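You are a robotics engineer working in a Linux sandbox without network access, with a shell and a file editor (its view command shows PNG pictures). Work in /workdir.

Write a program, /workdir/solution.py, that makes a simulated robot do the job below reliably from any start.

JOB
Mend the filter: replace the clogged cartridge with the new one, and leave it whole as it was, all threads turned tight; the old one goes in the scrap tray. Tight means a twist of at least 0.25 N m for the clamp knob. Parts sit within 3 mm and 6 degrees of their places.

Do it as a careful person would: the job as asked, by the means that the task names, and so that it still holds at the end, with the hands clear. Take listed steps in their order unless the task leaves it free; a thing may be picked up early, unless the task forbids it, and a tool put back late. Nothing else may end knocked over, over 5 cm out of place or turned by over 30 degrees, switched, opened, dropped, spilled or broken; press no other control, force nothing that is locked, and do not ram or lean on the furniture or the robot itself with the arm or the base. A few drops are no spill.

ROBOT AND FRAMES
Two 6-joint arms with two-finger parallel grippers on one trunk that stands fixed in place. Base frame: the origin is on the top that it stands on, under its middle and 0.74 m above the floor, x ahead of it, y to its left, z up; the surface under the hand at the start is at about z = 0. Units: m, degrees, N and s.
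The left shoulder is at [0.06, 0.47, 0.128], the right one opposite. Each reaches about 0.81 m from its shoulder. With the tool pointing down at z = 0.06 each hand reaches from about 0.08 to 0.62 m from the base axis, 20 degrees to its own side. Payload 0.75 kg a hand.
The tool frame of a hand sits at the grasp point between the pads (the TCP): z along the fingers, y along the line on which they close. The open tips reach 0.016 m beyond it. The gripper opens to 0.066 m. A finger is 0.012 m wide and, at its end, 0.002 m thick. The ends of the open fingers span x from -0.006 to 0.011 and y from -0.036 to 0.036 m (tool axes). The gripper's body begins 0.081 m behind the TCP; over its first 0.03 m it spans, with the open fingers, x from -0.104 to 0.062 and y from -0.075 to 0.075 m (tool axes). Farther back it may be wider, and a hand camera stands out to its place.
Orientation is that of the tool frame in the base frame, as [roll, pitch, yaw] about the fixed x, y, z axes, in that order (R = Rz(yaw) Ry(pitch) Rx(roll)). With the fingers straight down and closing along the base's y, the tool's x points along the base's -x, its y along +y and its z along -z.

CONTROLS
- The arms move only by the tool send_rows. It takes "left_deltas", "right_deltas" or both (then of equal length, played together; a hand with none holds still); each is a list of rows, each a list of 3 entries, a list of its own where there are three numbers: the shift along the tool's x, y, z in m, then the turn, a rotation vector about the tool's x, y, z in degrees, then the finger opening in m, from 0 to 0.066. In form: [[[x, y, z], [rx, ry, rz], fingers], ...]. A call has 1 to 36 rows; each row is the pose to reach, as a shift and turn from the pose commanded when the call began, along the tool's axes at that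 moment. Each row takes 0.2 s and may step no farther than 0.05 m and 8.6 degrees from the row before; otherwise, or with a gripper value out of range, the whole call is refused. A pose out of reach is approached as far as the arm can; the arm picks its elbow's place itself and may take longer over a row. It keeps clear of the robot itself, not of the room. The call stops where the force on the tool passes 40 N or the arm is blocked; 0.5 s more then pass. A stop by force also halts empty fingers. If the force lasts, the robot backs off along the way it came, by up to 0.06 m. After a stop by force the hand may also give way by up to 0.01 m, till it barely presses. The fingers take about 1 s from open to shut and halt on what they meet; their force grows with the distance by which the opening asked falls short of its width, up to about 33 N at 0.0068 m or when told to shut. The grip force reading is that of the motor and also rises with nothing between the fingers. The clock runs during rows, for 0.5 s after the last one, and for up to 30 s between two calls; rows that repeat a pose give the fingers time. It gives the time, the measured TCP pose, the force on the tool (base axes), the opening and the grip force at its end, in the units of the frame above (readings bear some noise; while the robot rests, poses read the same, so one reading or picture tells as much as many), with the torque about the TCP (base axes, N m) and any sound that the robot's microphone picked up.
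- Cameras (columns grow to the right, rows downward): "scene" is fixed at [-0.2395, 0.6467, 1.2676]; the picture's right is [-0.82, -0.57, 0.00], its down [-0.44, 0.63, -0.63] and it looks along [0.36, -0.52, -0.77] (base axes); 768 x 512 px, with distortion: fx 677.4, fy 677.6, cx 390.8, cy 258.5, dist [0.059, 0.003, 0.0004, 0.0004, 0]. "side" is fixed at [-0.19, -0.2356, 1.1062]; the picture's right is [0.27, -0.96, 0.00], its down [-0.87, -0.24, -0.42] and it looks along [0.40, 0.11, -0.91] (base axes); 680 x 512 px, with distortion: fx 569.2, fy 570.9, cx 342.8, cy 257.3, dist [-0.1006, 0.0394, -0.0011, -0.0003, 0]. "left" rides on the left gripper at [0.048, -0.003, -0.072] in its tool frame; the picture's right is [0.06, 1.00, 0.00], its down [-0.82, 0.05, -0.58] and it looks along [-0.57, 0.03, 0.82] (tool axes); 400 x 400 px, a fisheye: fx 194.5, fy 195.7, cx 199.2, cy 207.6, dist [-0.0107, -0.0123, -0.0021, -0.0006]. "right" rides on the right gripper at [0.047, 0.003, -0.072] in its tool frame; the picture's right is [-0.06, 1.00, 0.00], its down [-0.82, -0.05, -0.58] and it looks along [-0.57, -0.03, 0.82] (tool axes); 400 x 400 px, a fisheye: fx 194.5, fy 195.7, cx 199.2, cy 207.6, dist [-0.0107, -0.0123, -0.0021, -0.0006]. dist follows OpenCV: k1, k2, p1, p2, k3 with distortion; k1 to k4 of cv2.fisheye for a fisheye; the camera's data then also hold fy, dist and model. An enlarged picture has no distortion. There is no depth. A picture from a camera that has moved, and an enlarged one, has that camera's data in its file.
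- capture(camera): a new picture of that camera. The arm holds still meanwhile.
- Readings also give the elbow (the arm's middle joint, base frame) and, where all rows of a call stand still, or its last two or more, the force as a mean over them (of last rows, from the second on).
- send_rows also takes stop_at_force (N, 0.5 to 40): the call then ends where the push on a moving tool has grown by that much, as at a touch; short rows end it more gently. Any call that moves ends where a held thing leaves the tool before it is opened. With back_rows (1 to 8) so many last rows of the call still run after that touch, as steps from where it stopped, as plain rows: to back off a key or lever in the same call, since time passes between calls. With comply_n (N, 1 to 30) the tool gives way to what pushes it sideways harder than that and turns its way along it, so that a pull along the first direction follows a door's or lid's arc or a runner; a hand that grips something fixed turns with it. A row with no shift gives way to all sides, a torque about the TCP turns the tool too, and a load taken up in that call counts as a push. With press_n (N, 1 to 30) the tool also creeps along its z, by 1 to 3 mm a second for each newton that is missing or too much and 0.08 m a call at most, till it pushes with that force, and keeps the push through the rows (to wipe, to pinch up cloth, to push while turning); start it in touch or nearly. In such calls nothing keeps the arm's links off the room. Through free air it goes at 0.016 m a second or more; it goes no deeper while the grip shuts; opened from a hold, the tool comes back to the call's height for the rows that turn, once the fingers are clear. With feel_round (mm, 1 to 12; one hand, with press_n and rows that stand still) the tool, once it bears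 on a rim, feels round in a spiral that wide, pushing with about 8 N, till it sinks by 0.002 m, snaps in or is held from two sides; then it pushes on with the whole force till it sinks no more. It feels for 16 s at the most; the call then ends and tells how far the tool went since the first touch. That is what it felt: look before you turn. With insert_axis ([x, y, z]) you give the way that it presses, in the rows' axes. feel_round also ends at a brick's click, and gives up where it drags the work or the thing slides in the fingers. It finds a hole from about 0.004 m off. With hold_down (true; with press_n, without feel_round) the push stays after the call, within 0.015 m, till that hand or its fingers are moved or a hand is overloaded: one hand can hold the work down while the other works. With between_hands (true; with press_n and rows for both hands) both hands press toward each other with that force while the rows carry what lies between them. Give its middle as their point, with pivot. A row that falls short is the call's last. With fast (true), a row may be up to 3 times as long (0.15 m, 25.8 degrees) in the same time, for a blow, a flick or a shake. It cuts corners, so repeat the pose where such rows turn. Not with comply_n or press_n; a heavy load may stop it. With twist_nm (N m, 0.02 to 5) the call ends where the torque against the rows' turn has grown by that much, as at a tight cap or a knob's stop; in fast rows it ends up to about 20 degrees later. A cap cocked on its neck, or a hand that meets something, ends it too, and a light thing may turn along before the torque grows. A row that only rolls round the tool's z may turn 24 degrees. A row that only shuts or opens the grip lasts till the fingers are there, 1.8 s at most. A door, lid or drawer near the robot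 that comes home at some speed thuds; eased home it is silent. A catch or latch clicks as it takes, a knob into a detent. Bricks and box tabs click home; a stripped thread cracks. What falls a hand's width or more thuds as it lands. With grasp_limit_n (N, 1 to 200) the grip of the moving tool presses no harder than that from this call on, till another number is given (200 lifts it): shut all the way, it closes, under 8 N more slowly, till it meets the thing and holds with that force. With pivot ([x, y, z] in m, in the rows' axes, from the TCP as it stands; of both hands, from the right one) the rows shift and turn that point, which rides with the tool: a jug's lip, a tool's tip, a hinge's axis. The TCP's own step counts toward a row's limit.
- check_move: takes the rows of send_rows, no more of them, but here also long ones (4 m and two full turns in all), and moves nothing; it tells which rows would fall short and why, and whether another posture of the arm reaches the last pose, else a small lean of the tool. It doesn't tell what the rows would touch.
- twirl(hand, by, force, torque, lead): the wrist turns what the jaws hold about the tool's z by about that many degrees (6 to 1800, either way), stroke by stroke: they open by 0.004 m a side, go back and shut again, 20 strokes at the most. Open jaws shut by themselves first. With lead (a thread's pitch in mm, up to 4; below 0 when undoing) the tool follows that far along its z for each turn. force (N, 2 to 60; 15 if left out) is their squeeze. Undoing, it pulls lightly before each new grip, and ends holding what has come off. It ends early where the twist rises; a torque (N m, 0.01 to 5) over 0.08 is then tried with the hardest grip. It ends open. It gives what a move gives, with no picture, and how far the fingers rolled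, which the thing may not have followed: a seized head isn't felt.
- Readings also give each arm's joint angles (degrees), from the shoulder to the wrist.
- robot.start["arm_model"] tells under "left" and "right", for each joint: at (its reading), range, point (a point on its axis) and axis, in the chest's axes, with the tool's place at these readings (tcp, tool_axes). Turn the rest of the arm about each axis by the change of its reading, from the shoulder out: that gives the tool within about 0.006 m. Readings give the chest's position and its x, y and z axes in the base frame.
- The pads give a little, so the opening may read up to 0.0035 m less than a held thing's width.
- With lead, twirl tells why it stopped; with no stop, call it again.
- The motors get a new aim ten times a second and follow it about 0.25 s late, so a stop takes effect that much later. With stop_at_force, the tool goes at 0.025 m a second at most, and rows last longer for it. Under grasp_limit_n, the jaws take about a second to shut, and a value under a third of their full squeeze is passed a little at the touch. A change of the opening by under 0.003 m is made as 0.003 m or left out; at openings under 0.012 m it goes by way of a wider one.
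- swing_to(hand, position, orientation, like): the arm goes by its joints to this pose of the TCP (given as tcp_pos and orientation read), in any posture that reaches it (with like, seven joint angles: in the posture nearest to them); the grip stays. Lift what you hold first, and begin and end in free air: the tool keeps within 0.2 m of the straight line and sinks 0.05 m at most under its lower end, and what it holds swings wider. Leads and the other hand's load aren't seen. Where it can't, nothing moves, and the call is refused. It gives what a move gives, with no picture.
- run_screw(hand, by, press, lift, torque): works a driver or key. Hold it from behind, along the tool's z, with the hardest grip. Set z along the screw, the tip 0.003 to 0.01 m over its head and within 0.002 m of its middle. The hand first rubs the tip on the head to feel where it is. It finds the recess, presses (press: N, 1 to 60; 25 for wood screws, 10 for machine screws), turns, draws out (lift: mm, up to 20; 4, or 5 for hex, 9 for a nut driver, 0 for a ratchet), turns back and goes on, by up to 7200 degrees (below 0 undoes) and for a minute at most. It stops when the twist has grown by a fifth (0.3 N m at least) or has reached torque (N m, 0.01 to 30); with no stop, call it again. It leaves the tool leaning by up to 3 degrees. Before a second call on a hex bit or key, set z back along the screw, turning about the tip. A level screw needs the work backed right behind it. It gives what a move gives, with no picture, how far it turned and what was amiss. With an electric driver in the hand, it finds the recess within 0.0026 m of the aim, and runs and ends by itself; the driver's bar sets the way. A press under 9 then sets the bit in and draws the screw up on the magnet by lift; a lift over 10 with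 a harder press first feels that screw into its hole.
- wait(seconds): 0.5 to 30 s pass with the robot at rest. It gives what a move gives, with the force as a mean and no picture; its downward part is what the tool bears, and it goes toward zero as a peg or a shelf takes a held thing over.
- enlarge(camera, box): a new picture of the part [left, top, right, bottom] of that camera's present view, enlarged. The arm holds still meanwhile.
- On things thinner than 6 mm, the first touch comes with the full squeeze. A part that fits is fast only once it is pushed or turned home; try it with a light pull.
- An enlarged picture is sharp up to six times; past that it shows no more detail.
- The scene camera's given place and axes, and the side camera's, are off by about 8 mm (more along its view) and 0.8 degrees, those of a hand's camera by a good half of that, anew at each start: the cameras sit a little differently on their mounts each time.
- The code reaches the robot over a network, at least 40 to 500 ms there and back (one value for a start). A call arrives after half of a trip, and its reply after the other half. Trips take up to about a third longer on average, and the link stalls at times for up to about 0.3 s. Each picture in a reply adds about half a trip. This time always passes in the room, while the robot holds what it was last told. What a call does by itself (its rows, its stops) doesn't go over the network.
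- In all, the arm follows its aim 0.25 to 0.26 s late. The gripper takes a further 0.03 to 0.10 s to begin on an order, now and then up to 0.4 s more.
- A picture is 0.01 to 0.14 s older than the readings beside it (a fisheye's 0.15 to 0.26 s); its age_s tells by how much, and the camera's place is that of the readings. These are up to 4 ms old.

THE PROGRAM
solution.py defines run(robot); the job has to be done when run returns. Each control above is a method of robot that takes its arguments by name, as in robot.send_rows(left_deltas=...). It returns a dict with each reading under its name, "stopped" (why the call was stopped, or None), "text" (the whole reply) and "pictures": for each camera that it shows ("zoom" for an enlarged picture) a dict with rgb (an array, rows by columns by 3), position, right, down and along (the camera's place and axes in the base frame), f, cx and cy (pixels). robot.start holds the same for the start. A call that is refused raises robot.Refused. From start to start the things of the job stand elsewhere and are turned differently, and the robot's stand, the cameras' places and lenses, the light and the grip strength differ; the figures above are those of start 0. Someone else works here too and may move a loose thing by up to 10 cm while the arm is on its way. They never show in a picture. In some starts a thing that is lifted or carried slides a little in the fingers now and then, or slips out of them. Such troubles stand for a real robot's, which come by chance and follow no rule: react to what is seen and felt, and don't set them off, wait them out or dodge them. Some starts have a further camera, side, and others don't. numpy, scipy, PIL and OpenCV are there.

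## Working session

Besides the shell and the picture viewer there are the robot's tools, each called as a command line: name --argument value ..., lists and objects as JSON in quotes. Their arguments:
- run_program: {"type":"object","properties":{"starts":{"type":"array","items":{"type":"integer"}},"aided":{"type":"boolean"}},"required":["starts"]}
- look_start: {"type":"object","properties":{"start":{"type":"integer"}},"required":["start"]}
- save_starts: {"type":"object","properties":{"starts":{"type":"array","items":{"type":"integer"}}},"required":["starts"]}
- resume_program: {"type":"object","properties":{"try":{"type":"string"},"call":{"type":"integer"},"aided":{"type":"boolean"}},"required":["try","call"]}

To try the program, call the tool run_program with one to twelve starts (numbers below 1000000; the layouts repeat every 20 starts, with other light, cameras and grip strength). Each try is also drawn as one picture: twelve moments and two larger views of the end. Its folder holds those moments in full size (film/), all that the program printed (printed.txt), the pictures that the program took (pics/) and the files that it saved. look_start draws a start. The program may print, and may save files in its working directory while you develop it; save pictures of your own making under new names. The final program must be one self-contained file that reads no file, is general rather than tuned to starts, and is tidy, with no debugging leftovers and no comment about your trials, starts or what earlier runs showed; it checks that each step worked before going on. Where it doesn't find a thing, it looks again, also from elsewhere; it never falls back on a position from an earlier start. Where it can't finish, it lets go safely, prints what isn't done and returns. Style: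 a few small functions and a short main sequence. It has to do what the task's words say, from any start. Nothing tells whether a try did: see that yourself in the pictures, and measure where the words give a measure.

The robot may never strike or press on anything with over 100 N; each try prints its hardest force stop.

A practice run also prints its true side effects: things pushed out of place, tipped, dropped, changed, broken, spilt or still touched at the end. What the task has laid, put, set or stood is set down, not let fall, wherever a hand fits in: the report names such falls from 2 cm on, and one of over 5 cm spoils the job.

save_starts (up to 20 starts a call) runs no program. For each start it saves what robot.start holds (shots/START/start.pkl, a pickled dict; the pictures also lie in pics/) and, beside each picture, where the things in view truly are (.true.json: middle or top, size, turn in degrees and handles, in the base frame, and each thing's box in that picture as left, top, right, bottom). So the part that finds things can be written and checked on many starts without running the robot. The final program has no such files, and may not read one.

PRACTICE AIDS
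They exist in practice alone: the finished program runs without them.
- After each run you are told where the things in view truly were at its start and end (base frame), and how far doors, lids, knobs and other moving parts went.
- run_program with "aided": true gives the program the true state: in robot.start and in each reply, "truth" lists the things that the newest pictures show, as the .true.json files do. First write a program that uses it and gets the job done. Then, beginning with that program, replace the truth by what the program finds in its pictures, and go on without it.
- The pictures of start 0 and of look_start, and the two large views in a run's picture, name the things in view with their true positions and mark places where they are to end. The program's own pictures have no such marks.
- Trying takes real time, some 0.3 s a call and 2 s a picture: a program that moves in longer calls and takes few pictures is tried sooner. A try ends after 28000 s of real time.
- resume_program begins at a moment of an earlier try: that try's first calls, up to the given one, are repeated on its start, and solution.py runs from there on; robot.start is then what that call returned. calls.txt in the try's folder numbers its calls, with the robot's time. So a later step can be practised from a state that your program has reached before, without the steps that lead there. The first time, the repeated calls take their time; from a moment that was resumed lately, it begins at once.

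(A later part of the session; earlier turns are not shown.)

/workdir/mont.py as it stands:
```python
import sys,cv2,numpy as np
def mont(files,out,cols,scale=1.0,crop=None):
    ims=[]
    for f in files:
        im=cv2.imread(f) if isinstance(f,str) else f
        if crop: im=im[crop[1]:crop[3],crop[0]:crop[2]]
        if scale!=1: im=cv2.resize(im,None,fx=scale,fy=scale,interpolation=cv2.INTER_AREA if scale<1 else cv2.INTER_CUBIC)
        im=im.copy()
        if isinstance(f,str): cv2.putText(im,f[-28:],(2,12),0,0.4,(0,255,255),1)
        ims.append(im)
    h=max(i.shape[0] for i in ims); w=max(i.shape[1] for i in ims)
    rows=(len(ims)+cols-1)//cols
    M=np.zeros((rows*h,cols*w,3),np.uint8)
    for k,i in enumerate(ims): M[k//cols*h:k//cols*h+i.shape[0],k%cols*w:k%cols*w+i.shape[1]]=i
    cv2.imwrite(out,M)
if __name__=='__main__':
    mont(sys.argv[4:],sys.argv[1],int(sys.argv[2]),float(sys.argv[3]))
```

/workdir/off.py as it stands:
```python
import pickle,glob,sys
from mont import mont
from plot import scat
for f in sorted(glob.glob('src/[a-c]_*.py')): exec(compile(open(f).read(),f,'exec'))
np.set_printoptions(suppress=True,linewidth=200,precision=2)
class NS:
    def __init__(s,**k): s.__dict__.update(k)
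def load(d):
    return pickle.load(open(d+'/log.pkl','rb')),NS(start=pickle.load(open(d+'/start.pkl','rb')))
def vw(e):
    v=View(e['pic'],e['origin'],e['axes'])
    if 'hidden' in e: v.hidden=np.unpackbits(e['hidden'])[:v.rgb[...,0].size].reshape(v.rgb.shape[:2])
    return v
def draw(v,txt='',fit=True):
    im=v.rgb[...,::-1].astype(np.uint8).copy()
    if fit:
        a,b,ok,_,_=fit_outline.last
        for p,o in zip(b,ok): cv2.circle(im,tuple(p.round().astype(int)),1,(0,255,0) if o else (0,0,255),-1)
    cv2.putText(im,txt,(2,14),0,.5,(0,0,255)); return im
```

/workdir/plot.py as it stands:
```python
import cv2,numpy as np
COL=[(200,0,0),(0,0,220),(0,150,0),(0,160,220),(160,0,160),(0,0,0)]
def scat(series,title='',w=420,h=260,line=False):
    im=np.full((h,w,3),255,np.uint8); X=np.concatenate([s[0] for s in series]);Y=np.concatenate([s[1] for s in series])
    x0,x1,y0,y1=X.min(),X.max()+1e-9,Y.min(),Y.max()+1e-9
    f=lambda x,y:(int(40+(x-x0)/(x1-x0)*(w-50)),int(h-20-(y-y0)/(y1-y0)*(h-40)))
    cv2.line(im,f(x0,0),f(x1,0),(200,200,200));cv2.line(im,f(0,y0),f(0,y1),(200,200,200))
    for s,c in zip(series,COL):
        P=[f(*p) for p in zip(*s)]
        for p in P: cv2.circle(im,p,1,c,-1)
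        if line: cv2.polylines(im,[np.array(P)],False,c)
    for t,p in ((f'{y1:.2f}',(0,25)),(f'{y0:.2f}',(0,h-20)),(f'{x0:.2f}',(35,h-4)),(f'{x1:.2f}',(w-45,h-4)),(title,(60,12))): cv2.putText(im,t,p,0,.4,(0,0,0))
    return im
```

run_program --starts '[4,5,8,14,16,19]' --aided true

```text
start 4: the program ran to its end; ended at 54 s after 36 calls; force stops 0; side effects: none; picture: runs/018_start4/film.png
truly, at the start (base frame, m): new cartridge middle [0.152, 0.035, 0.036], turned -121.0 degrees; strainer hood middle [0.285, 0.15, 0.092], turned -90.0 degrees; filter bowl middle [0.285, 0.15, 0.082], turned -90.0 degrees; clamp knob middle [0.285, 0.15, 0.144], turned -90.0 degrees; clogged cartridge middle [0.285, 0.15, 0.066], turned -90.0 degrees; scrap tray top [0.295, -0.185, 0.004], turned -90.0 degrees; leaflet middle [0.518, 0.197, 0.133], turned -100.0 degrees; scrap tray middle [0.295, -0.185, 0.018], turned -90.0 degrees
truly, at the end (base frame, m): new cartridge middle [0.152, 0.035, 0.036], turned -121.0 degrees; strainer hood middle [0.285, 0.15, 0.092], turned -90.0 degrees; filter bowl middle [0.285, 0.15, 0.082], turned -90.0 degrees; clamp knob middle [0.285, 0.15, 0.144], turned -90.0 degrees; clogged cartridge middle [0.285, 0.15, 0.066], turned -90.0 degrees; scrap tray top [0.295, -0.185, 0.004], turned -90.0 degrees; leaflet middle [0.518, 0.197, 0.133], turned -100.0 degrees; scrap tray middle [0.295, -0.185, 0.018], turned -90.0 degrees

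start 5: the program ran to its end; ended at 53 s after 36 calls; force stops 0; side effects: none; picture: runs/018_start5/film.png
truly, at the start (base frame, m): new cartridge middle [0.182, -0.02, 0.036], turned -154.0 degrees; strainer hood middle [0.185, 0.15, 0.092], turned -90.0 degrees; spacer ring middle [0.185, 0.15, 0.115], turned -90.0 degrees; filter bowl middle [0.185, 0.15, 0.082], turned -90.0 degrees; clamp knob middle [0.185, 0.15, 0.144], turned -90.0 degrees; clogged cartridge middle [0.185, 0.15, 0.066], turned -90.0 degrees; scrap tray top [0.195, -0.185, 0.004], turned -90.0 degrees; leaflet middle [0.412, 0.126, 0.133], turned -110.0 degrees; scrap tray middle [0.195, -0.185, 0.018], turned -90.0 degrees
truly, at the end (base frame, m): new cartridge middle [0.182, -0.02, 0.036], turned -154.0 degrees; strainer hood middle [0.185, 0.15, 0.092], turned -90.0 degrees; spacer ring middle [0.185, 0.15, 0.115], turned -90.0 degrees; filter bowl middle [0.185, 0.15, 0.082], turned -90.0 degrees; clamp knob middle [0.185, 0.15, 0.144], turned -90.0 degrees; clogged cartridge middle [0.185, 0.15, 0.066], turned -90.0 degrees; scrap tray top [0.195, -0.185, 0.004], turned -90.0 degrees; leaflet middle [0.412, 0.126, 0.133], turned -110.0 degrees; scrap tray middle [0.195, -0.185, 0.018], turned -90.0 degrees

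start 8: the program ran to its end; ended at 63 s after 36 calls; force stops 0; side effects: none; picture: runs/018_start8/film.png
truly, at the start (base frame, m): new cartridge middle [0.13, -0.026, 0.036], turned 33.0 degrees; strainer hood middle [0.335, 0.1, 0.092], turned -90.0 degrees; spacer ring middle [0.335, 0.1, 0.115], turned -90.0 degrees; filter bowl middle [0.335, 0.1, 0.082], turned -90.0 degrees; clamp knob middle [0.335, 0.1, 0.144], turned -90.0 degrees; clogged cartridge middle [0.335, 0.1, 0.066], turned -90.0 degrees; scrap tray top [0.345, -0.235, 0.004], turned -90.0 degrees; scrap tray middle [0.345, -0.235, 0.018], turned -90.0 degrees; leaflet middle [0.621, 0.047, 0.133], turned -96.0 degrees
truly, at the end (base frame, m): new cartridge middle [0.13, -0.026, 0.036], turned 33.0 degrees; strainer hood middle [0.335, 0.1, 0.092], turned -90.0 degrees; spacer ring middle [0.335, 0.1, 0.115], turned -90.0 degrees; filter bowl middle [0.335, 0.1, 0.082], turned -90.0 degrees; clamp knob middle [0.335, 0.1, 0.144], turned -90.0 degrees; clogged cartridge middle [0.335, 0.1, 0.066], turned -90.0 degrees; scrap tray top [0.345, -0.235, 0.004], turned -90.0 degrees; scrap tray middle [0.345, -0.235, 0.018], turned -90.0 degrees; leaflet middle [0.621, 0.047, 0.133], turned -96.0 degrees

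start 14: the program ran to its end; ended at 55 s after 36 calls; force stops 0; side effects: none; picture: runs/018_start14/film.png
truly, at the start (base frame, m): new cartridge middle [0.332, 0.073, 0.036], turned 114.0 degrees; strainer hood middle [0.235, 0.1, 0.092], turned -90.0 degrees; spacer ring middle [0.235, 0.1, 0.115], turned -90.0 degrees; filter bowl middle [0.235, 0.1, 0.082], turned -90.0 degrees; clamp knob middle [0.235, 0.1, 0.144], turned -90.0 degrees; clogged cartridge middle [0.235, 0.1, 0.066], turned -90.0 degrees; scrap tray top [0.176, -0.069, 0.004], turned 21.0 degrees; leaflet middle [0.515, 0.215, 0.133], turned -102.0 degrees; scrap tray middle [0.176, -0.069, 0.018], turned 21.0 degrees
truly, at the end (base frame, m): new cartridge middle [0.332, 0.073, 0.036], turned 114.0 degrees; strainer hood middle [0.235, 0.1, 0.092], turned -90.0 degrees; spacer ring middle [0.235, 0.1, 0.115], turned -90.0 degrees; filter bowl middle [0.235, 0.1, 0.082], turned -90.0 degrees; clamp knob middle [0.235, 0.1, 0.144], turned -90.0 degrees; clogged cartridge middle [0.235, 0.1, 0.066], turned -90.0 degrees; scrap tray top [0.176, -0.069, 0.004], turned 21.0 degrees; leaflet middle [0.515, 0.215, 0.133], turned -102.0 degrees; scrap tray middle [0.176, -0.069, 0.018], turned 21.0 degrees

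start 16: the program ran to its end; ended at 57 s after 36 calls; force stops 0; side effects: none; picture: runs/018_start16/film.png
truly, at the start (base frame, m): new cartridge middle [0.153, 0.025, 0.036], turned 100.0 degrees; strainer hood middle [0.185, 0.15, 0.092], turned -90.0 degrees; spacer ring middle [0.185, 0.15, 0.115], turned -90.0 degrees; filter bowl middle [0.185, 0.15, 0.082], turned -90.0 degrees; clamp knob middle [0.185, 0.15, 0.144], turned -90.0 degrees; clogged cartridge middle [0.185, 0.15, 0.066], turned -90.0 degrees; scrap tray top [0.195, -0.185, 0.004], turned -90.0 degrees; leaflet middle [0.494, 0.282, 0.133], turned -92.0 degrees; scrap tray middle [0.195, -0.185, 0.018], turned -90.0 degrees
truly, at the end (base frame, m): new cartridge middle [0.153, 0.025, 0.036], turned 100.0 degrees; strainer hood middle [0.185, 0.15, 0.092], turned -90.0 degrees; spacer ring middle [0.185, 0.15, 0.115], turned -90.0 degrees; filter bowl middle [0.185, 0.15, 0.082], turned -90.0 degrees; clamp knob middle [0.185, 0.15, 0.144], turned -90.0 degrees; clogged cartridge middle [0.185, 0.15, 0.066], turned -90.0 degrees; scrap tray top [0.195, -0.185, 0.004], turned -90.0 degrees; leaflet middle [0.494, 0.282, 0.133], turned -92.0 degrees; scrap tray middle [0.195, -0.185, 0.018], turned -90.0 degrees

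start 19: the program ran to its end; ended at 58 s after 36 calls; force stops 0; side effects: none; picture: runs/018_start19/film.png
truly, at the start (base frame, m): new cartridge middle [0.148, 0.027, 0.036], turned -74.0 degrees; strainer hood middle [0.115, -0.1, 0.092], turned 90.0 degrees; spacer ring middle [0.115, -0.1, 0.115], turned 90.0 degrees; filter bowl middle [0.115, -0.1, 0.082], turned 90.0 degrees; clamp knob middle [0.115, -0.1, 0.144], turned 90.0 degrees; clogged cartridge middle [0.115, -0.1, 0.066], turned 90.0 degrees; scrap tray top [0.105, 0.235, 0.004], turned 90.0 degrees; scrap tray middle [0.105, 0.235, 0.018], turned 90.0 degrees
truly, at the end (base frame, m): new cartridge middle [0.148, 0.027, 0.036], turned -74.0 degrees; strainer hood middle [0.115, -0.1, 0.092], turned 90.0 degrees; spacer ring middle [0.115, -0.1, 0.115], turned 90.0 degrees; filter bowl middle [0.115, -0.1, 0.082], turned 90.0 degrees; clamp knob middle [0.115, -0.1, 0.144], turned 90.0 degrees; clogged cartridge middle [0.115, -0.1, 0.066], turned 90.0 degrees; scrap tray top [0.105, 0.235, 0.004], turned 90.0 degrees; scrap tray middle [0.105, 0.235, 0.018], turned 90.0 degrees
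```

```bash
cd /workdir && python - <<'E'
from off import *
ims=[]
for s in (4,8,16,19):
    L,_=load(f'runs/018_start{s}')
    for i in (0,1,2,4,5,9): ims.append(draw(vw(L[i]),L[i]['tag'],False))
mont(ims,'v/a.png',6,.8)
E
```

```text
(no output)
```

View /workdir/v/a.png

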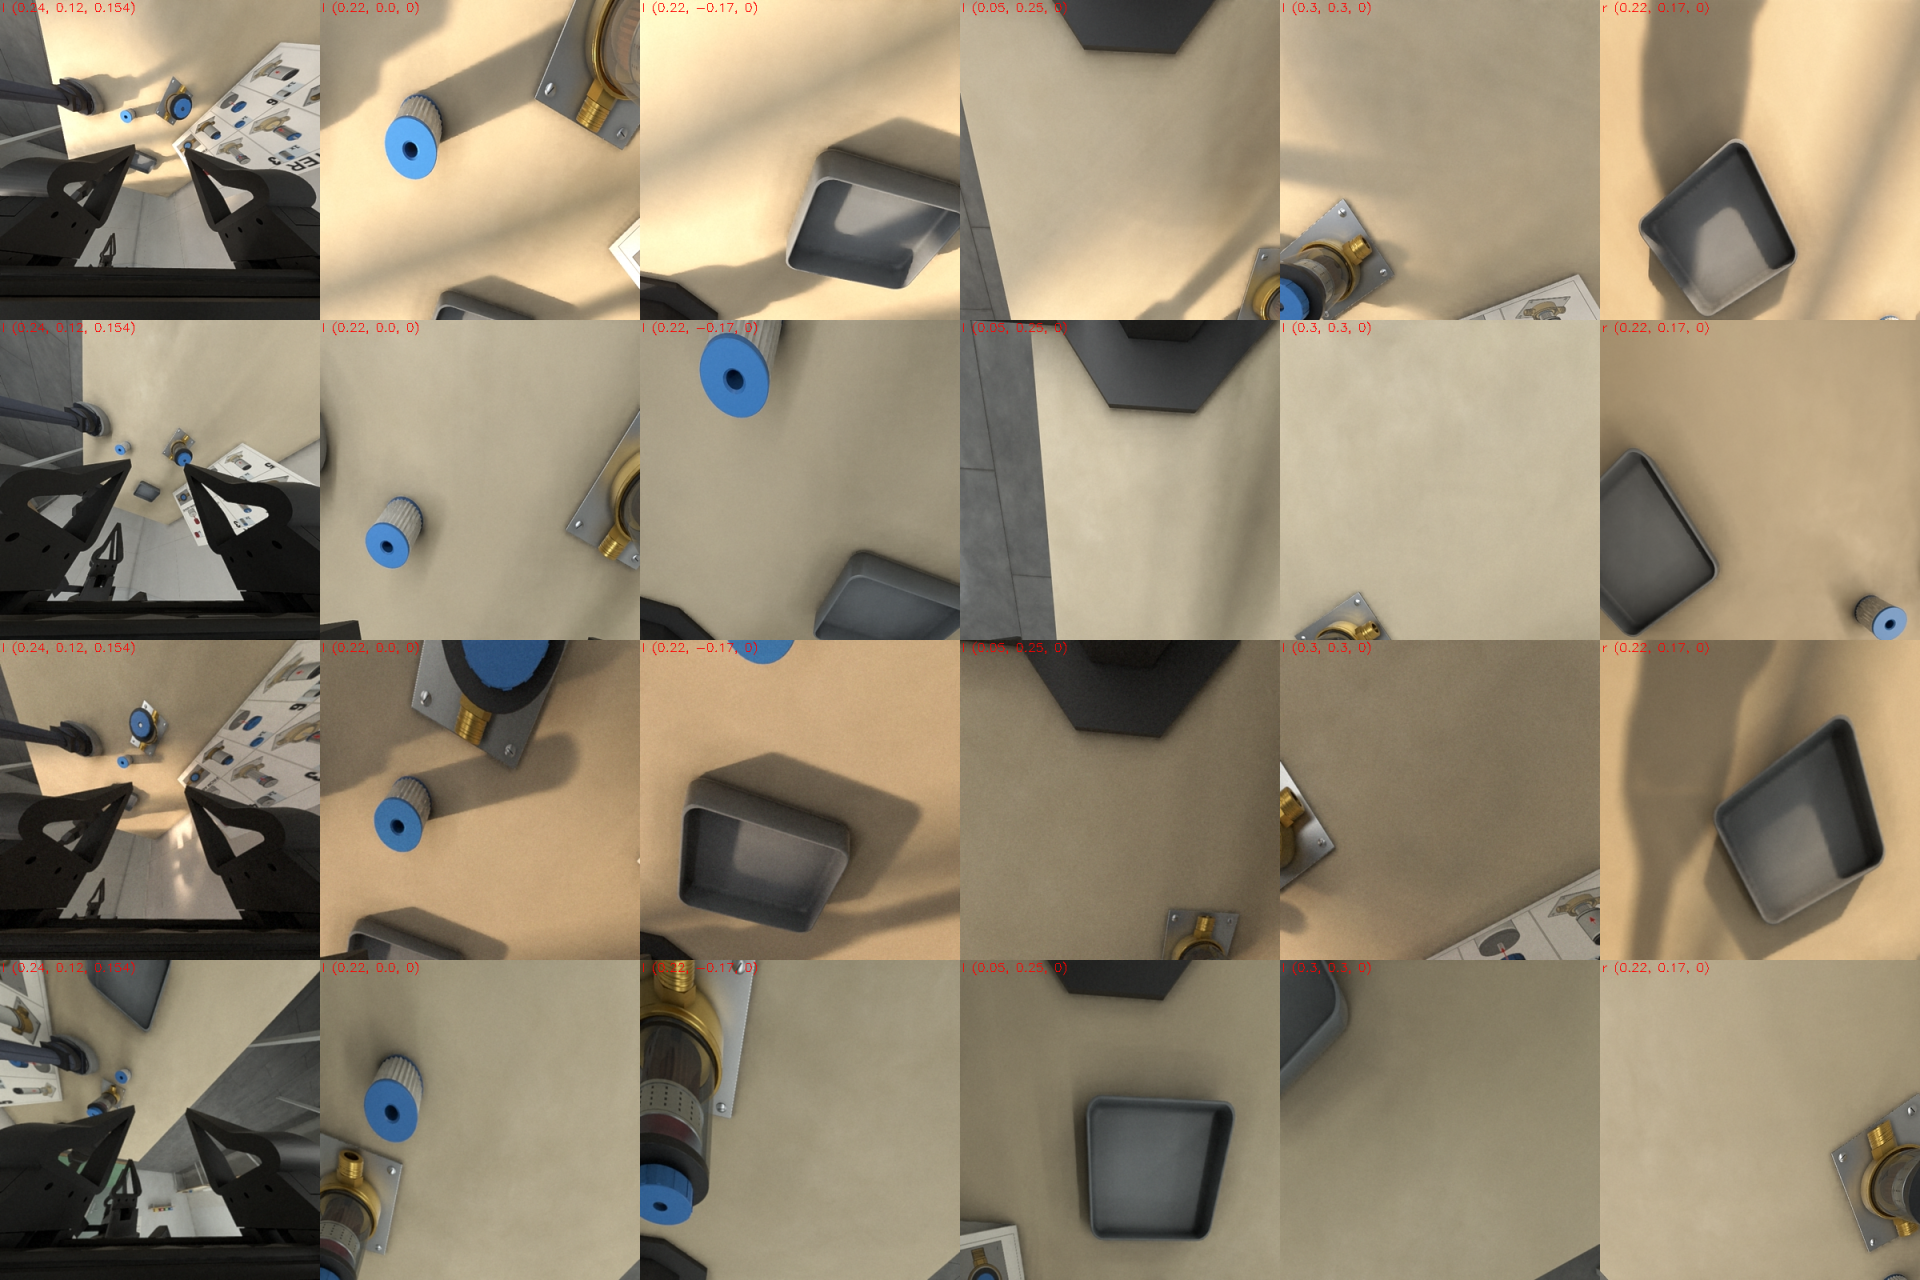

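```bash
cd /workdir && ls && cat build.sh && cat src/a_core.py
```

```text
__pycache__
base.py
build.sh
cal.py
cal2.py
cal7.pkl
cal7b.pkl
dump.py
fing.py
fing2.py
fr.py
fr2.py
fr_all.pkl
kin.py
lay.py
mont.py
moves.py
off.py
pics
plot.py
reach.py
rect.py
runs
sfm.py
shots
showlog.py
solution.py
src
st.py
start0
t1.py
t2.py
tl.py
v
cat src/[a-z]_*.py src/dev.py > solution.py; python -m py_compile solution.py
import cv2
import numpy as np
from scipy import ndimage
from scipy.optimize import least_squares
from scipy.spatial.transform import Rotation

UP = np.array([0.0, 0.0, 1.0])
OPEN = 0.066


class Failed(Exception):
    """A step could not be done."""


def unit(v):
    return v / np.linalg.norm(v, axis=-1, keepdims=True)


def turn(vector):
    return Rotation.from_rotvec(vector).as_matrix()


def turn_between(a, b):
    return Rotation.from_matrix(b @ a.T).as_rotvec()


def at(point, z):
    return np.array([point[0], point[1], z])


def downward(heading, tilt=0.0, roll=0.0):
    """Tool axes that point down, tilted towards the heading and rolled about the fingers."""
    return Rotation.from_euler("ZYZ", [heading, np.pi - tilt, roll]).as_matrix()


class View:
    """An undistorted picture with the place and axes of its camera."""

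    def __init__(self, picture, origin=None, axes=None):
        self.rgb = np.asarray(picture["rgb"], np.float32)
        self.f, self.centre = picture["f"], np.array([picture["cx"], picture["cy"]]) - 0.5
        self.origin, self.axes = camera_pose(picture) if origin is None else (origin, axes)
        self.hidden = np.zeros(self.rgb.shape[:2], np.uint8)

    def pixels(self, points):
        local = (points - self.origin) @ self.axes
        return self.centre + self.f * local[..., :2] / np.maximum(local[..., 2:], 1e-3)

    def rays(self, pixels):
        xy = (pixels - self.centre) / self.f
        return unit(np.concatenate([xy, np.ones_like(xy[..., :1])], -1)) @ self.axes.T

    def colours(self, pixels):
        return cv2.remap(self.rgb, pixels.astype(np.float32), None, cv2.INTER_LINEAR, borderMode=cv2.BORDER_REPLICATE)

    def hide(self, solid):
        hull = cv2.convexHull(np.clip(self.pixels(solid), -9000, 9000).astype(np.int32))
        cv2.fillConvexPoly(self.hidden, hull, 1)
        cv2.polylines(self.hidden, [hull], True, 1, int(self.f / 60) + 2)

    def shows(self, pixels):
        inside = np.clip(pixels, 1, np.array(self.hidden.shape[::-1]) - 2)
        return np.all(inside == pixels, -1) & (self.hidden[inside[..., 1].astype(int), inside[..., 0].astype(int)] == 0)


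def camera_pose(picture):
    axes = np.array([picture["right"], picture["down"], picture["along"]]).T
    return np.array(picture["position"]), Rotation.from_matrix(axes).as_matrix()


def enlarge(robot, camera, local):
    """An enlarged picture that covers the points, given in the camera's axes."""
    lens = robot.start["pictures"][camera]
    off = np.hypot(local[:, 0], local[:, 1]) + 1e-9
    angle = np.arctan2(off, local[:, 2])
    reach = angle if lens.get("model") == "fisheye" else np.tan(np.minimum(angle, 1.2))
    pixels = local[:, :2] * (lens["f"] * reach / off)[:, None] + [lens["cx"], lens["cy"]]
    size = np.array(np.shape(lens["rgb"])[1::-1])
    low = np.clip(pixels.min(0), 0, size - 24)
    high = np.clip(pixels.max(0), low + 24, size)
    return robot.enlarge(camera=camera, box=[int(v) for v in (*low, *high)])["pictures"]["zoom"]


def ball(centre, radius):
    corners = np.mgrid[-1:2, -1:2, -1:2].reshape(3, -1).T
    return centre + radius * unit(corners[corners.any(1)])


JOINTS = [0, 1, 3, 4, 5, 6]
SAG = np.radians([0, -0.5, -0.9, 0, 0.1, 0])
FRICTION = np.radians([0.3, 0.5, 0.55, 0.05, 0.05, 0.3])
MARGINS = np.radians([[5, -5], [5, -5], [14, -5], [65, -65], [125, -4], [8, -8]])
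FINGER = 0.001 * np.array([[-21.3, 5.4, -40], [-1.4, 0, 16], [8.5, 0, 16], [8.5, 1.45, 16.2], [20.2, 25.4, -40], [-21.3, 25.4, -40]])


def fingers(width):
    finger = FINGER + [0, width / 2, 0]
    return finger, finger * [1, -1, 1]


class Arm:
    def __init__(self, robot, side):
        self.robot, self.side, self.opening, self.held = robot, side, OPEN, None
        model, chest = robot.start["arm_model"][side], np.array(robot.start["chest position"])
        self.signs = np.array([-1, 1, 1, 1, 1, 1] if model["axis"][0][2] < 0 else [1, 1, 1, 1, 1, -1])
        self.home = np.radians(model["at"])[JOINTS] * self.signs
        self.limits = np.radians(model["range"])[JOINTS] + MARGINS
        self.pivots = np.array(model["point"])[JOINTS] + chest
        self.hinges = unit(np.array(model["axis"])[JOINTS]) * self.signs[:, None]
        self.home_pose = np.array(model["tcp"]) + chest, Rotation.from_matrix(np.array(model["tool_axes"]).T).as_matrix()
        origin, axes = camera_pose(robot.start["pictures"][side])
        self.mount = (origin - self.home_pose[0]) @ self.home_pose[1], self.home_pose[1].T @ axes
        self.error = np.zeros(12)
        self.read(robot.start)
        self.aim = self.q + SAG

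    def chain(self, q):
        R, t, hinges, pivots = np.eye(3), np.zeros(3), [], []
        for hinge, pivot, step in zip(self.hinges, self.pivots, turn(self.hinges * (q - self.home)[:, None])):
            hinges.append(R @ hinge)
            pivots.append(R @ pivot + t)
            R, t = R @ step, t + R @ (pivot - step @ pivot)
        p = R @ self.home_pose[0] + t
        return p, R @ self.home_pose[1], np.hstack([np.cross(hinges, p - pivots), hinges]).T

    def solve(self, p, R, q):
        for _ in range(40):
            now, axes, jacobian = self.chain(q)
            miss = np.r_[p - now, turn_between(axes, R)]
            if np.abs(miss).max() < 1e-6:
                return q
            step = np.linalg.solve(jacobian.T @ jacobian + 1e-6 * np.eye(6), jacobian.T @ miss)
            q = q + step * min(1, 0.4 / np.abs(step).max())
        raise Failed(f"the {self.side} hand cannot reach {np.round(p, 3)}")

    def joints(self, p, R, near=None):
        return self.solve(p, R, (self.q if near is None else near) + self.error[:6]) - self.error[:6]

    def posture(self, p, R):
        """The joint angles for a pose with the elbow up, or None where it is out of reach."""
        try:
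            q = self.joints(p, R, self.joints(p - 0.2 * (R[:, 2] + UP), downward(self.heading(p)),
                                              np.array([self.heading(p), 0.3, 1.4, 0, 1.4, 0])))
        except Failed:
            return None
        q = (q + np.pi) % (2 * np.pi) - np.pi
        return q if np.all((self.limits[:, 0] < q) & (q < self.limits[:, 1])) else None

    def pose(self):
        return self.chain(self.q + self.error[:6])[:2]

    def camera(self, q, error):
        p, R, _ = self.chain(q + error[:6])
        return p + R @ (self.mount[0] + error[6:9]), R @ turn(error[9:12]) @ self.mount[1]

    def heading(self, point):
        return np.arctan2(point[1] - self.pivots[1][1], point[0] - self.pivots[1][0])

    def read(self, reply):
        get = lambda name: reply[f"{self.side}_{name}"]
        R = Rotation.from_euler("xyz", get("orientation"), degrees=True).as_matrix()
        self.q = self.solve(np.array(get("tcp_pos")), R, np.radians(get("joint angles"))[JOINTS] * self.signs)
        self.force, self.moment = np.array(get("ft_force")), np.array(get("moment"))
        self.width = get("gripper_width")
        self.stopped = reply["stopped"] or ("the move fell short" if "out of reach" in reply["text"] else "")

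    def send(self, aims, free=True, **options):
        p0, R0, _ = self.chain(self.aim)
        rows = []
        for aim in aims:
            p, R, _ = self.chain(aim)
            rows.append([((p - p0) @ R0).tolist(), np.degrees(turn_between(R0, R) @ R0).tolist(), self.opening])
        before = self.q
        self.read(self.robot.send_rows(**{f"{self.side}_deltas": rows}, **options))
        self.aim = aims[-1]
        if self.stopped:
            self.aim = self.q + SAG * ("fell short" in self.stopped)
        elif free:
            moved = self.q - before
            lead = np.clip(self.aim - self.q - SAG, -1.5 * FRICTION, 1.5 * FRICTION)
            self.aim = self.q + SAG + np.where(np.abs(moved) > 0.003, (lead + FRICTION * np.sign(moved)) / 2, lead)
        if self.held:
            p, R = self.pose()
            self.held.top, self.held.axis = p + R @ self.held_top, R @ self.held_axis
            if self.width < self.held.radius or "left the tool" in self.stopped:
                raise Failed(f"the {self.held.name} slipped from the fingers")
        if self.stopped and not options:
            raise Failed(self.stopped)

    def move(self, p, R=None, speed=0.15, free=True):
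        """Go along a straight line, leading each joint by its friction."""
        p0, R0 = self.pose()
        goal = self.joints(p, R0) if R is None else self.posture(p, R)
        goal = self.joints(p, R) if goal is None else goal
        count = int(np.ceil(max(np.linalg.norm(p - p0) / (0.2 * speed), np.abs(goal - self.q).sum() / 0.12)))
        q, lead, aims = self.q, self.aim - self.q - SAG, []
        for share in np.arange(1, count + 1) / count:
            axes = self.chain(self.q + self.error[:6] + share * (goal - self.q))[1]
            q, last = self.joints(p0 + share * (p - p0), axes, q), q
            lead = lead + np.minimum(np.abs(q - last) / 0.002, 0.8) * (FRICTION * np.sign(q - last) - lead)
            aims.append(q + SAG + lead)
        aims.append(aims[-1])
        for first in range(0, len(aims), 36):
            self.send(aims[first:first + 36], free and first + 36 >= len(aims))

    def roll(self, angle, **options):
        """Turn the last joint to this angle."""
        count = int(abs(angle - self.q[5]) / 0.35) + 1
        self.send([np.r_[self.aim[:5], a] for a in np.linspace(self.aim[5], angle, count + 1)[1:]], False, **options)

    def grip(self, opening):
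        self.opening, self.held = opening, None
        self.send([self.aim], free=False)

    def hold(self, part):
        """From now on the part rides with the hand, as it lies at present."""
        p, R = self.pose()
        self.held, self.held_top, self.held_axis = part, (part.top - p) @ R, part.axis @ R

    def settle(self, p, R, tip=np.zeros(3), within=0.0005):
        goal = p + R @ tip
        for _ in range(12):
            now, axes, jacobian = self.chain(self.q + self.error[:6])
            miss = goal - now - axes @ tip
            step = self.joints(p, R) - self.q
            coarse = np.abs(step) > np.radians([0.25, 0.3, 0.3, 0, 0, 1.5])
            coarse[3:5] = False
            if not coarse.any() and np.hypot(*miss[:2]) < within:
                return True
            levers = jacobian[:3] + np.cross(jacobian[3:].T, axes @ tip).T
            step = step * coarse
            step[3:5] = 0.75 * np.linalg.solve(levers[:2, 3:5], (miss - levers @ step)[:2])
            slack = np.maximum(FRICTION - np.sign(step) * (self.aim - self.q - SAG), 0) * np.sign(step)
            self.send([self.aim + step + np.minimum(np.abs(step) / 0.002, 0.7) * slack])
        return False

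    def look(self, points):
        origin, axes = self.camera(self.q, self.error)
        view = View(enlarge(self.robot, self.side, (points - origin) @ axes), origin, axes)
        p, R = self.pose()
        for finger in fingers(self.width):
            view.hide(p + finger @ R.T)
        return view
```

```bash
cd /workdir && cat src/b_vision.py src/c_calib.py
```

```text
def ramp(value, low, high):
    return np.clip((value - low) / (high - low), 0, 1)


def blueness(rgb):
    return ramp((rgb[..., 2] - rgb[..., 0]) / (rgb[..., 2] + rgb[..., 0] + 20), 0.1, 0.22)


def redness(rgb):
    return ramp((rgb[..., 0] - rgb[..., 1]) / (rgb[..., 0] + rgb[..., 1] + 20), 0.17, 0.3)


def plainness(rgb):
    return 1 - np.maximum(blueness(rgb), redness(rgb))


class Part:
    """A round part with a bore. Sizes come in mm; circles are its edges as (depth, radius, half the arc in view)."""

    def __init__(self, name, radius, height, seat, grip, tint, circles):
        self.name, self.tint = name, tint
        self.radius, self.height, self.seat, self.grip = 0.001 * np.array([radius, height, seat, grip])
        self.circles = np.array(circles) * [0.001, 0.001, 1]
        self.bore = self.circles[0, 1]
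        self.top, self.axis, self.rider = None, UP, None


def filter_parts():
    cartridge = [(1.5, 4.8, 180), (0, 6.3, 180), (0.5, 19, 180), (0, 18.5, 70), (71.5, 19, 55)]
    return (Part("clamp knob", 19, 20, 154, -1, blueness, [(0, 4.35, 180), (0.5, 19, 180)]),
            Part("bowl", 29, 104, 134, 8, plainness, [(0, 4.8, 180), (0.5, 29, 180), (0, 28.5, 70), (103.5, 29, 60)]),
            Part("spacer ring", 13, 20, 125, -1, redness, [(1, 4.8, 180), (0, 5.8, 180), (0.5, 13, 180), (0, 12.5, 70), (19.5, 13, 60)]),
            Part("strainer hood", 23, 27, 105, 4, plainness, [(0, 4.8, 180), (0.5, 23, 180), (0, 22.5, 180), (26.5, 23, 55)]),
            Part("clogged cartridge", 19, 72, 102, 10, plainness, cartridge),
            Part("new cartridge", 19, 72, 102, 10, blueness, cartridge))


def across(axis):
    u = unit(np.cross(axis, [1.0, 0, 0] if abs(axis[0]) < 0.8 else [0, 1.0, 0]))
    return np.array([u, np.cross(axis, u)])


def grid(half, step):
    count = int(half / step)
    return np.mgrid[-count:count + 1, -count:count + 1].transpose(1, 2, 0) * step


def spread(image, kernel):
    return cv2.filter2D(image.astype(np.float32), -1, kernel.astype(np.float32), borderType=cv2.BORDER_CONSTANT)


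def spot_face(view, part, guess, axis, search):
    """The best match for the part's holed end face in the plane through guess, and its score."""
    step = max(0.0005, search / 150, 0.8 * np.linalg.norm(guess - view.origin) / view.f)
    points = guess + grid(search + part.radius, step) @ across(axis)
    pixels = view.pixels(points)
    flat = cv2.GaussianBlur(view.colours(pixels), None, 0.8)
    gu, gv = np.gradient(np.log(flat + 15), axis=(0, 1))
    tensor = np.array([(gu * gu).sum(-1), 2 * (gu * gv).sum(-1), (gv * gv).sum(-1)])
    tensor *= view.shows(pixels) / (tensor[0] + tensor[2] + 0.03 ** 2)
    tint = part.tint(flat) * view.shows(pixels)
    u, v = grid(1.15 * part.radius + 3 * step, step).transpose(2, 0, 1)
    r = np.hypot(u, v) + 1e-9

    def rim(radius):
        band = np.exp(-0.5 * ((r - radius) / step) ** 2)
        shapes = (1.5 * u * u - 0.5 * r * r, 1.5 * u * v, 1.5 * v * v - 0.5 * r * r)
        return np.maximum(sum(spread(t, band * s / r ** 2 / band.sum()) for t, s in zip(tensor, shapes)), 0)

    face = (r > 1.3 * part.bore) & (r < 0.85 * part.radius)
    inner = rim(part.bore) * spread(tint * (1 - 0.7 * (tensor[0] + tensor[2])), face / face.sum())
    inner *= np.linalg.norm(points - guess, axis=-1) <= search
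    scales = np.array([0.92, 0.96, 1.0, 1.04, 1.08])
    scores = np.array([inner * rim(scale * part.radius) for scale in scales])
    k, i, j = np.unravel_index(scores.argmax(), scores.shape)
    return view.origin + (points[i, j] - view.origin) / scales[k], float(scores[k, i, j]) ** 0.5


def outline(part, eye):
    """Points and tangents of the part's edges that face the eye, in the part's own axes."""
    points, tangents, ids = [], [], []
    for k, (depth, radius, sector) in enumerate(part.circles):
        angles = np.arctan2(eye[1], eye[0]) + np.radians(np.arange(-sector, sector, 5) + 2.5)
        c, s = np.cos(angles), np.sin(angles)
        points.append(np.c_[radius * c, radius * s, 0 * c - depth])
        tangents.append(np.c_[-s, c, 0 * c])
        ids += [k] * len(c)
    return np.vstack(points), np.vstack(tangents), np.array(ids)


def edge_offsets(view, pixels, normals, reach):
    """How far along each normal the nearest clear edge lies, in pixels, and whether there is one."""
    steps = np.arange(-int(2 * reach) - 4, int(2 * reach) + 5) * 0.5
    line = pixels[:, None] + steps[:, None] * normals[:, None]
    beside = normals[:, None, ::-1] * [1, -1]
    profile = np.mean([view.colours(line + k * beside) for k in (-1.5, 0, 1.5)], 0)
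    slope = np.linalg.norm(ndimage.gaussian_filter1d(profile, 2, 1, order=1), axis=-1)
    slope /= profile.mean((1, 2))[:, None] + 30
    before, middle, after = slope[:, :-2], slope[:, 1:-1], slope[:, 2:]
    peaks = (middle > before) & (middle >= after) & (middle > 0.005)
    merit = peaks * np.sqrt(np.minimum(middle, 0.04)) * np.exp(-(steps[1:-1] / reach) ** 2)
    k = np.arange(len(pixels)), merit.argmax(1)
    shift = 0.25 * (before[k] - after[k]) / np.minimum(before[k] - 2 * middle[k] + after[k], -1e-9)
    return steps[1:-1][k[1]] + shift * peaks[k], peaks[k] & view.shows(pixels)


def fit_outline(view, part, top, axis, lean=0.0):
    """Refine a part's top and axis on its edges; lean is how far the axis may be off. Also gives the share found."""
    frame = np.vstack([across(axis), axis])
    points, tangents, ids = outline(part, frame @ (view.origin - top))
    points, tangents = points @ frame, tangents @ frame
    millimetre = 0.001 * view.f / ((top - view.origin) @ view.axes[:, 2])
    placed = lambda x, p: top + x[:3] * 0.001 + p @ turn(lean * x[3:] @ frame[:2]).T
    x = np.zeros(5)
    for reach in np.maximum(np.array([2.0, 2.0, 1.2, 0.7, 0.5]) * millimetre, 1.5):
        pixels = view.pixels(placed(x, points))
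        normals = unit(view.pixels(placed(x, points + 1e-4 * tangents)) - pixels)[:, ::-1] * [-1, 1]
        offsets, found = edge_offsets(view, pixels, normals, reach)
        misses = lambda x: ((view.pixels(placed(x, points)) - pixels) * normals).sum(1) - offsets
        x = least_squares(lambda x: np.r_[misses(x)[found] / (0.25 * reach), 0.05 * x[:3], x[3:]], x, loss="cauchy").x
    agree = found & (np.abs(misses(x)) < max(0.35 * millimetre, 0.8))
    fit_outline.last = (pixels + normals * offsets[:, None], view.pixels(placed(x, points)), agree, -misses(x) / millimetre, ids)
    return top + x[:3] * 0.001, turn(lean * x[3:] @ frame[:2]) @ axis, agree.sum() / max(view.shows(pixels).sum(), 60)


def find_fingers(arm, view):
    """Where the TCP lies in the camera's axes, from the outline of the fingertips."""
    grey = view.rgb.mean(-1)
    dark = grey < (np.percentile(grey, 3) + np.percentile(grey, 60)) / 2
    distance = ndimage.distance_transform_edt(~dark) - ndimage.distance_transform_edt(dark)
    distance = ndimage.gaussian_filter(distance - 0.5 * np.sign(distance), 1)
    places = np.r_[np.linspace(0.6, 0.98, 12), np.linspace(1.1, 2.9, 20), np.linspace(3.02, 3.3, 12)]
    edge = np.vstack([np.array([np.interp(places, range(6), c) for c in finger.T]).T for finger in fingers(arm.width)])

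    def misses(shift):
        local = (edge - arm.mount[0] - 0.001 * shift) @ arm.mount[1]
        pixels = view.centre + view.f * local[:, :2] / local[:, 2:]
        return ndimage.map_coordinates(distance, pixels.T[::-1], order=1, mode="nearest")

    fits = [least_squares(misses, least_squares(misses, guess, loss="soft_l1").x, loss="cauchy")
            for guess in ([0.0, 0, 0], [4.0, 4, 0], [4.0, -4, 0], [-4.0, 4, 0], [-4.0, -4, 0])]
    best = min(fits, key=lambda fit: fit.cost)
    note('fingers', best.x, np.median(np.abs(best.fun)))
    return -(arm.mount[0] + 0.001 * best.x) @ arm.mount[1]


def fit_errors(arm, tcp, sights, target):
    spreads = np.r_[np.radians([1, 0.7, 0.7, 4, 4, 4]), [0.005] * 3, np.radians([0.4] * 3), 0.015, 0.015, 0.0003]

    def misses(x):
        error, point = (x * spreads)[:12], target + (x * spreads)[12:]
        seen = -(arm.mount[0] + error[6:9]) @ turn(error[9:]) @ arm.mount[1]
        rows = [x, (seen - tcp) / 0.0003]
        for q, local in sights:
            origin, axes = arm.camera(q, error)
            ray = unit(local)
            rows.append(np.vstack([across(ray) / 0.00025, ray / 0.001]) @ ((point - origin) @ axes - local))
        return np.concatenate(rows)

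    fit = least_squares(misses, np.r_[arm.error, 0, 0, 0] / spreads)
    arm.error = (fit.x * spreads)[:12]
    return target + (fit.x * spreads)[12:], np.abs(fit.fun[18:]).max()
```

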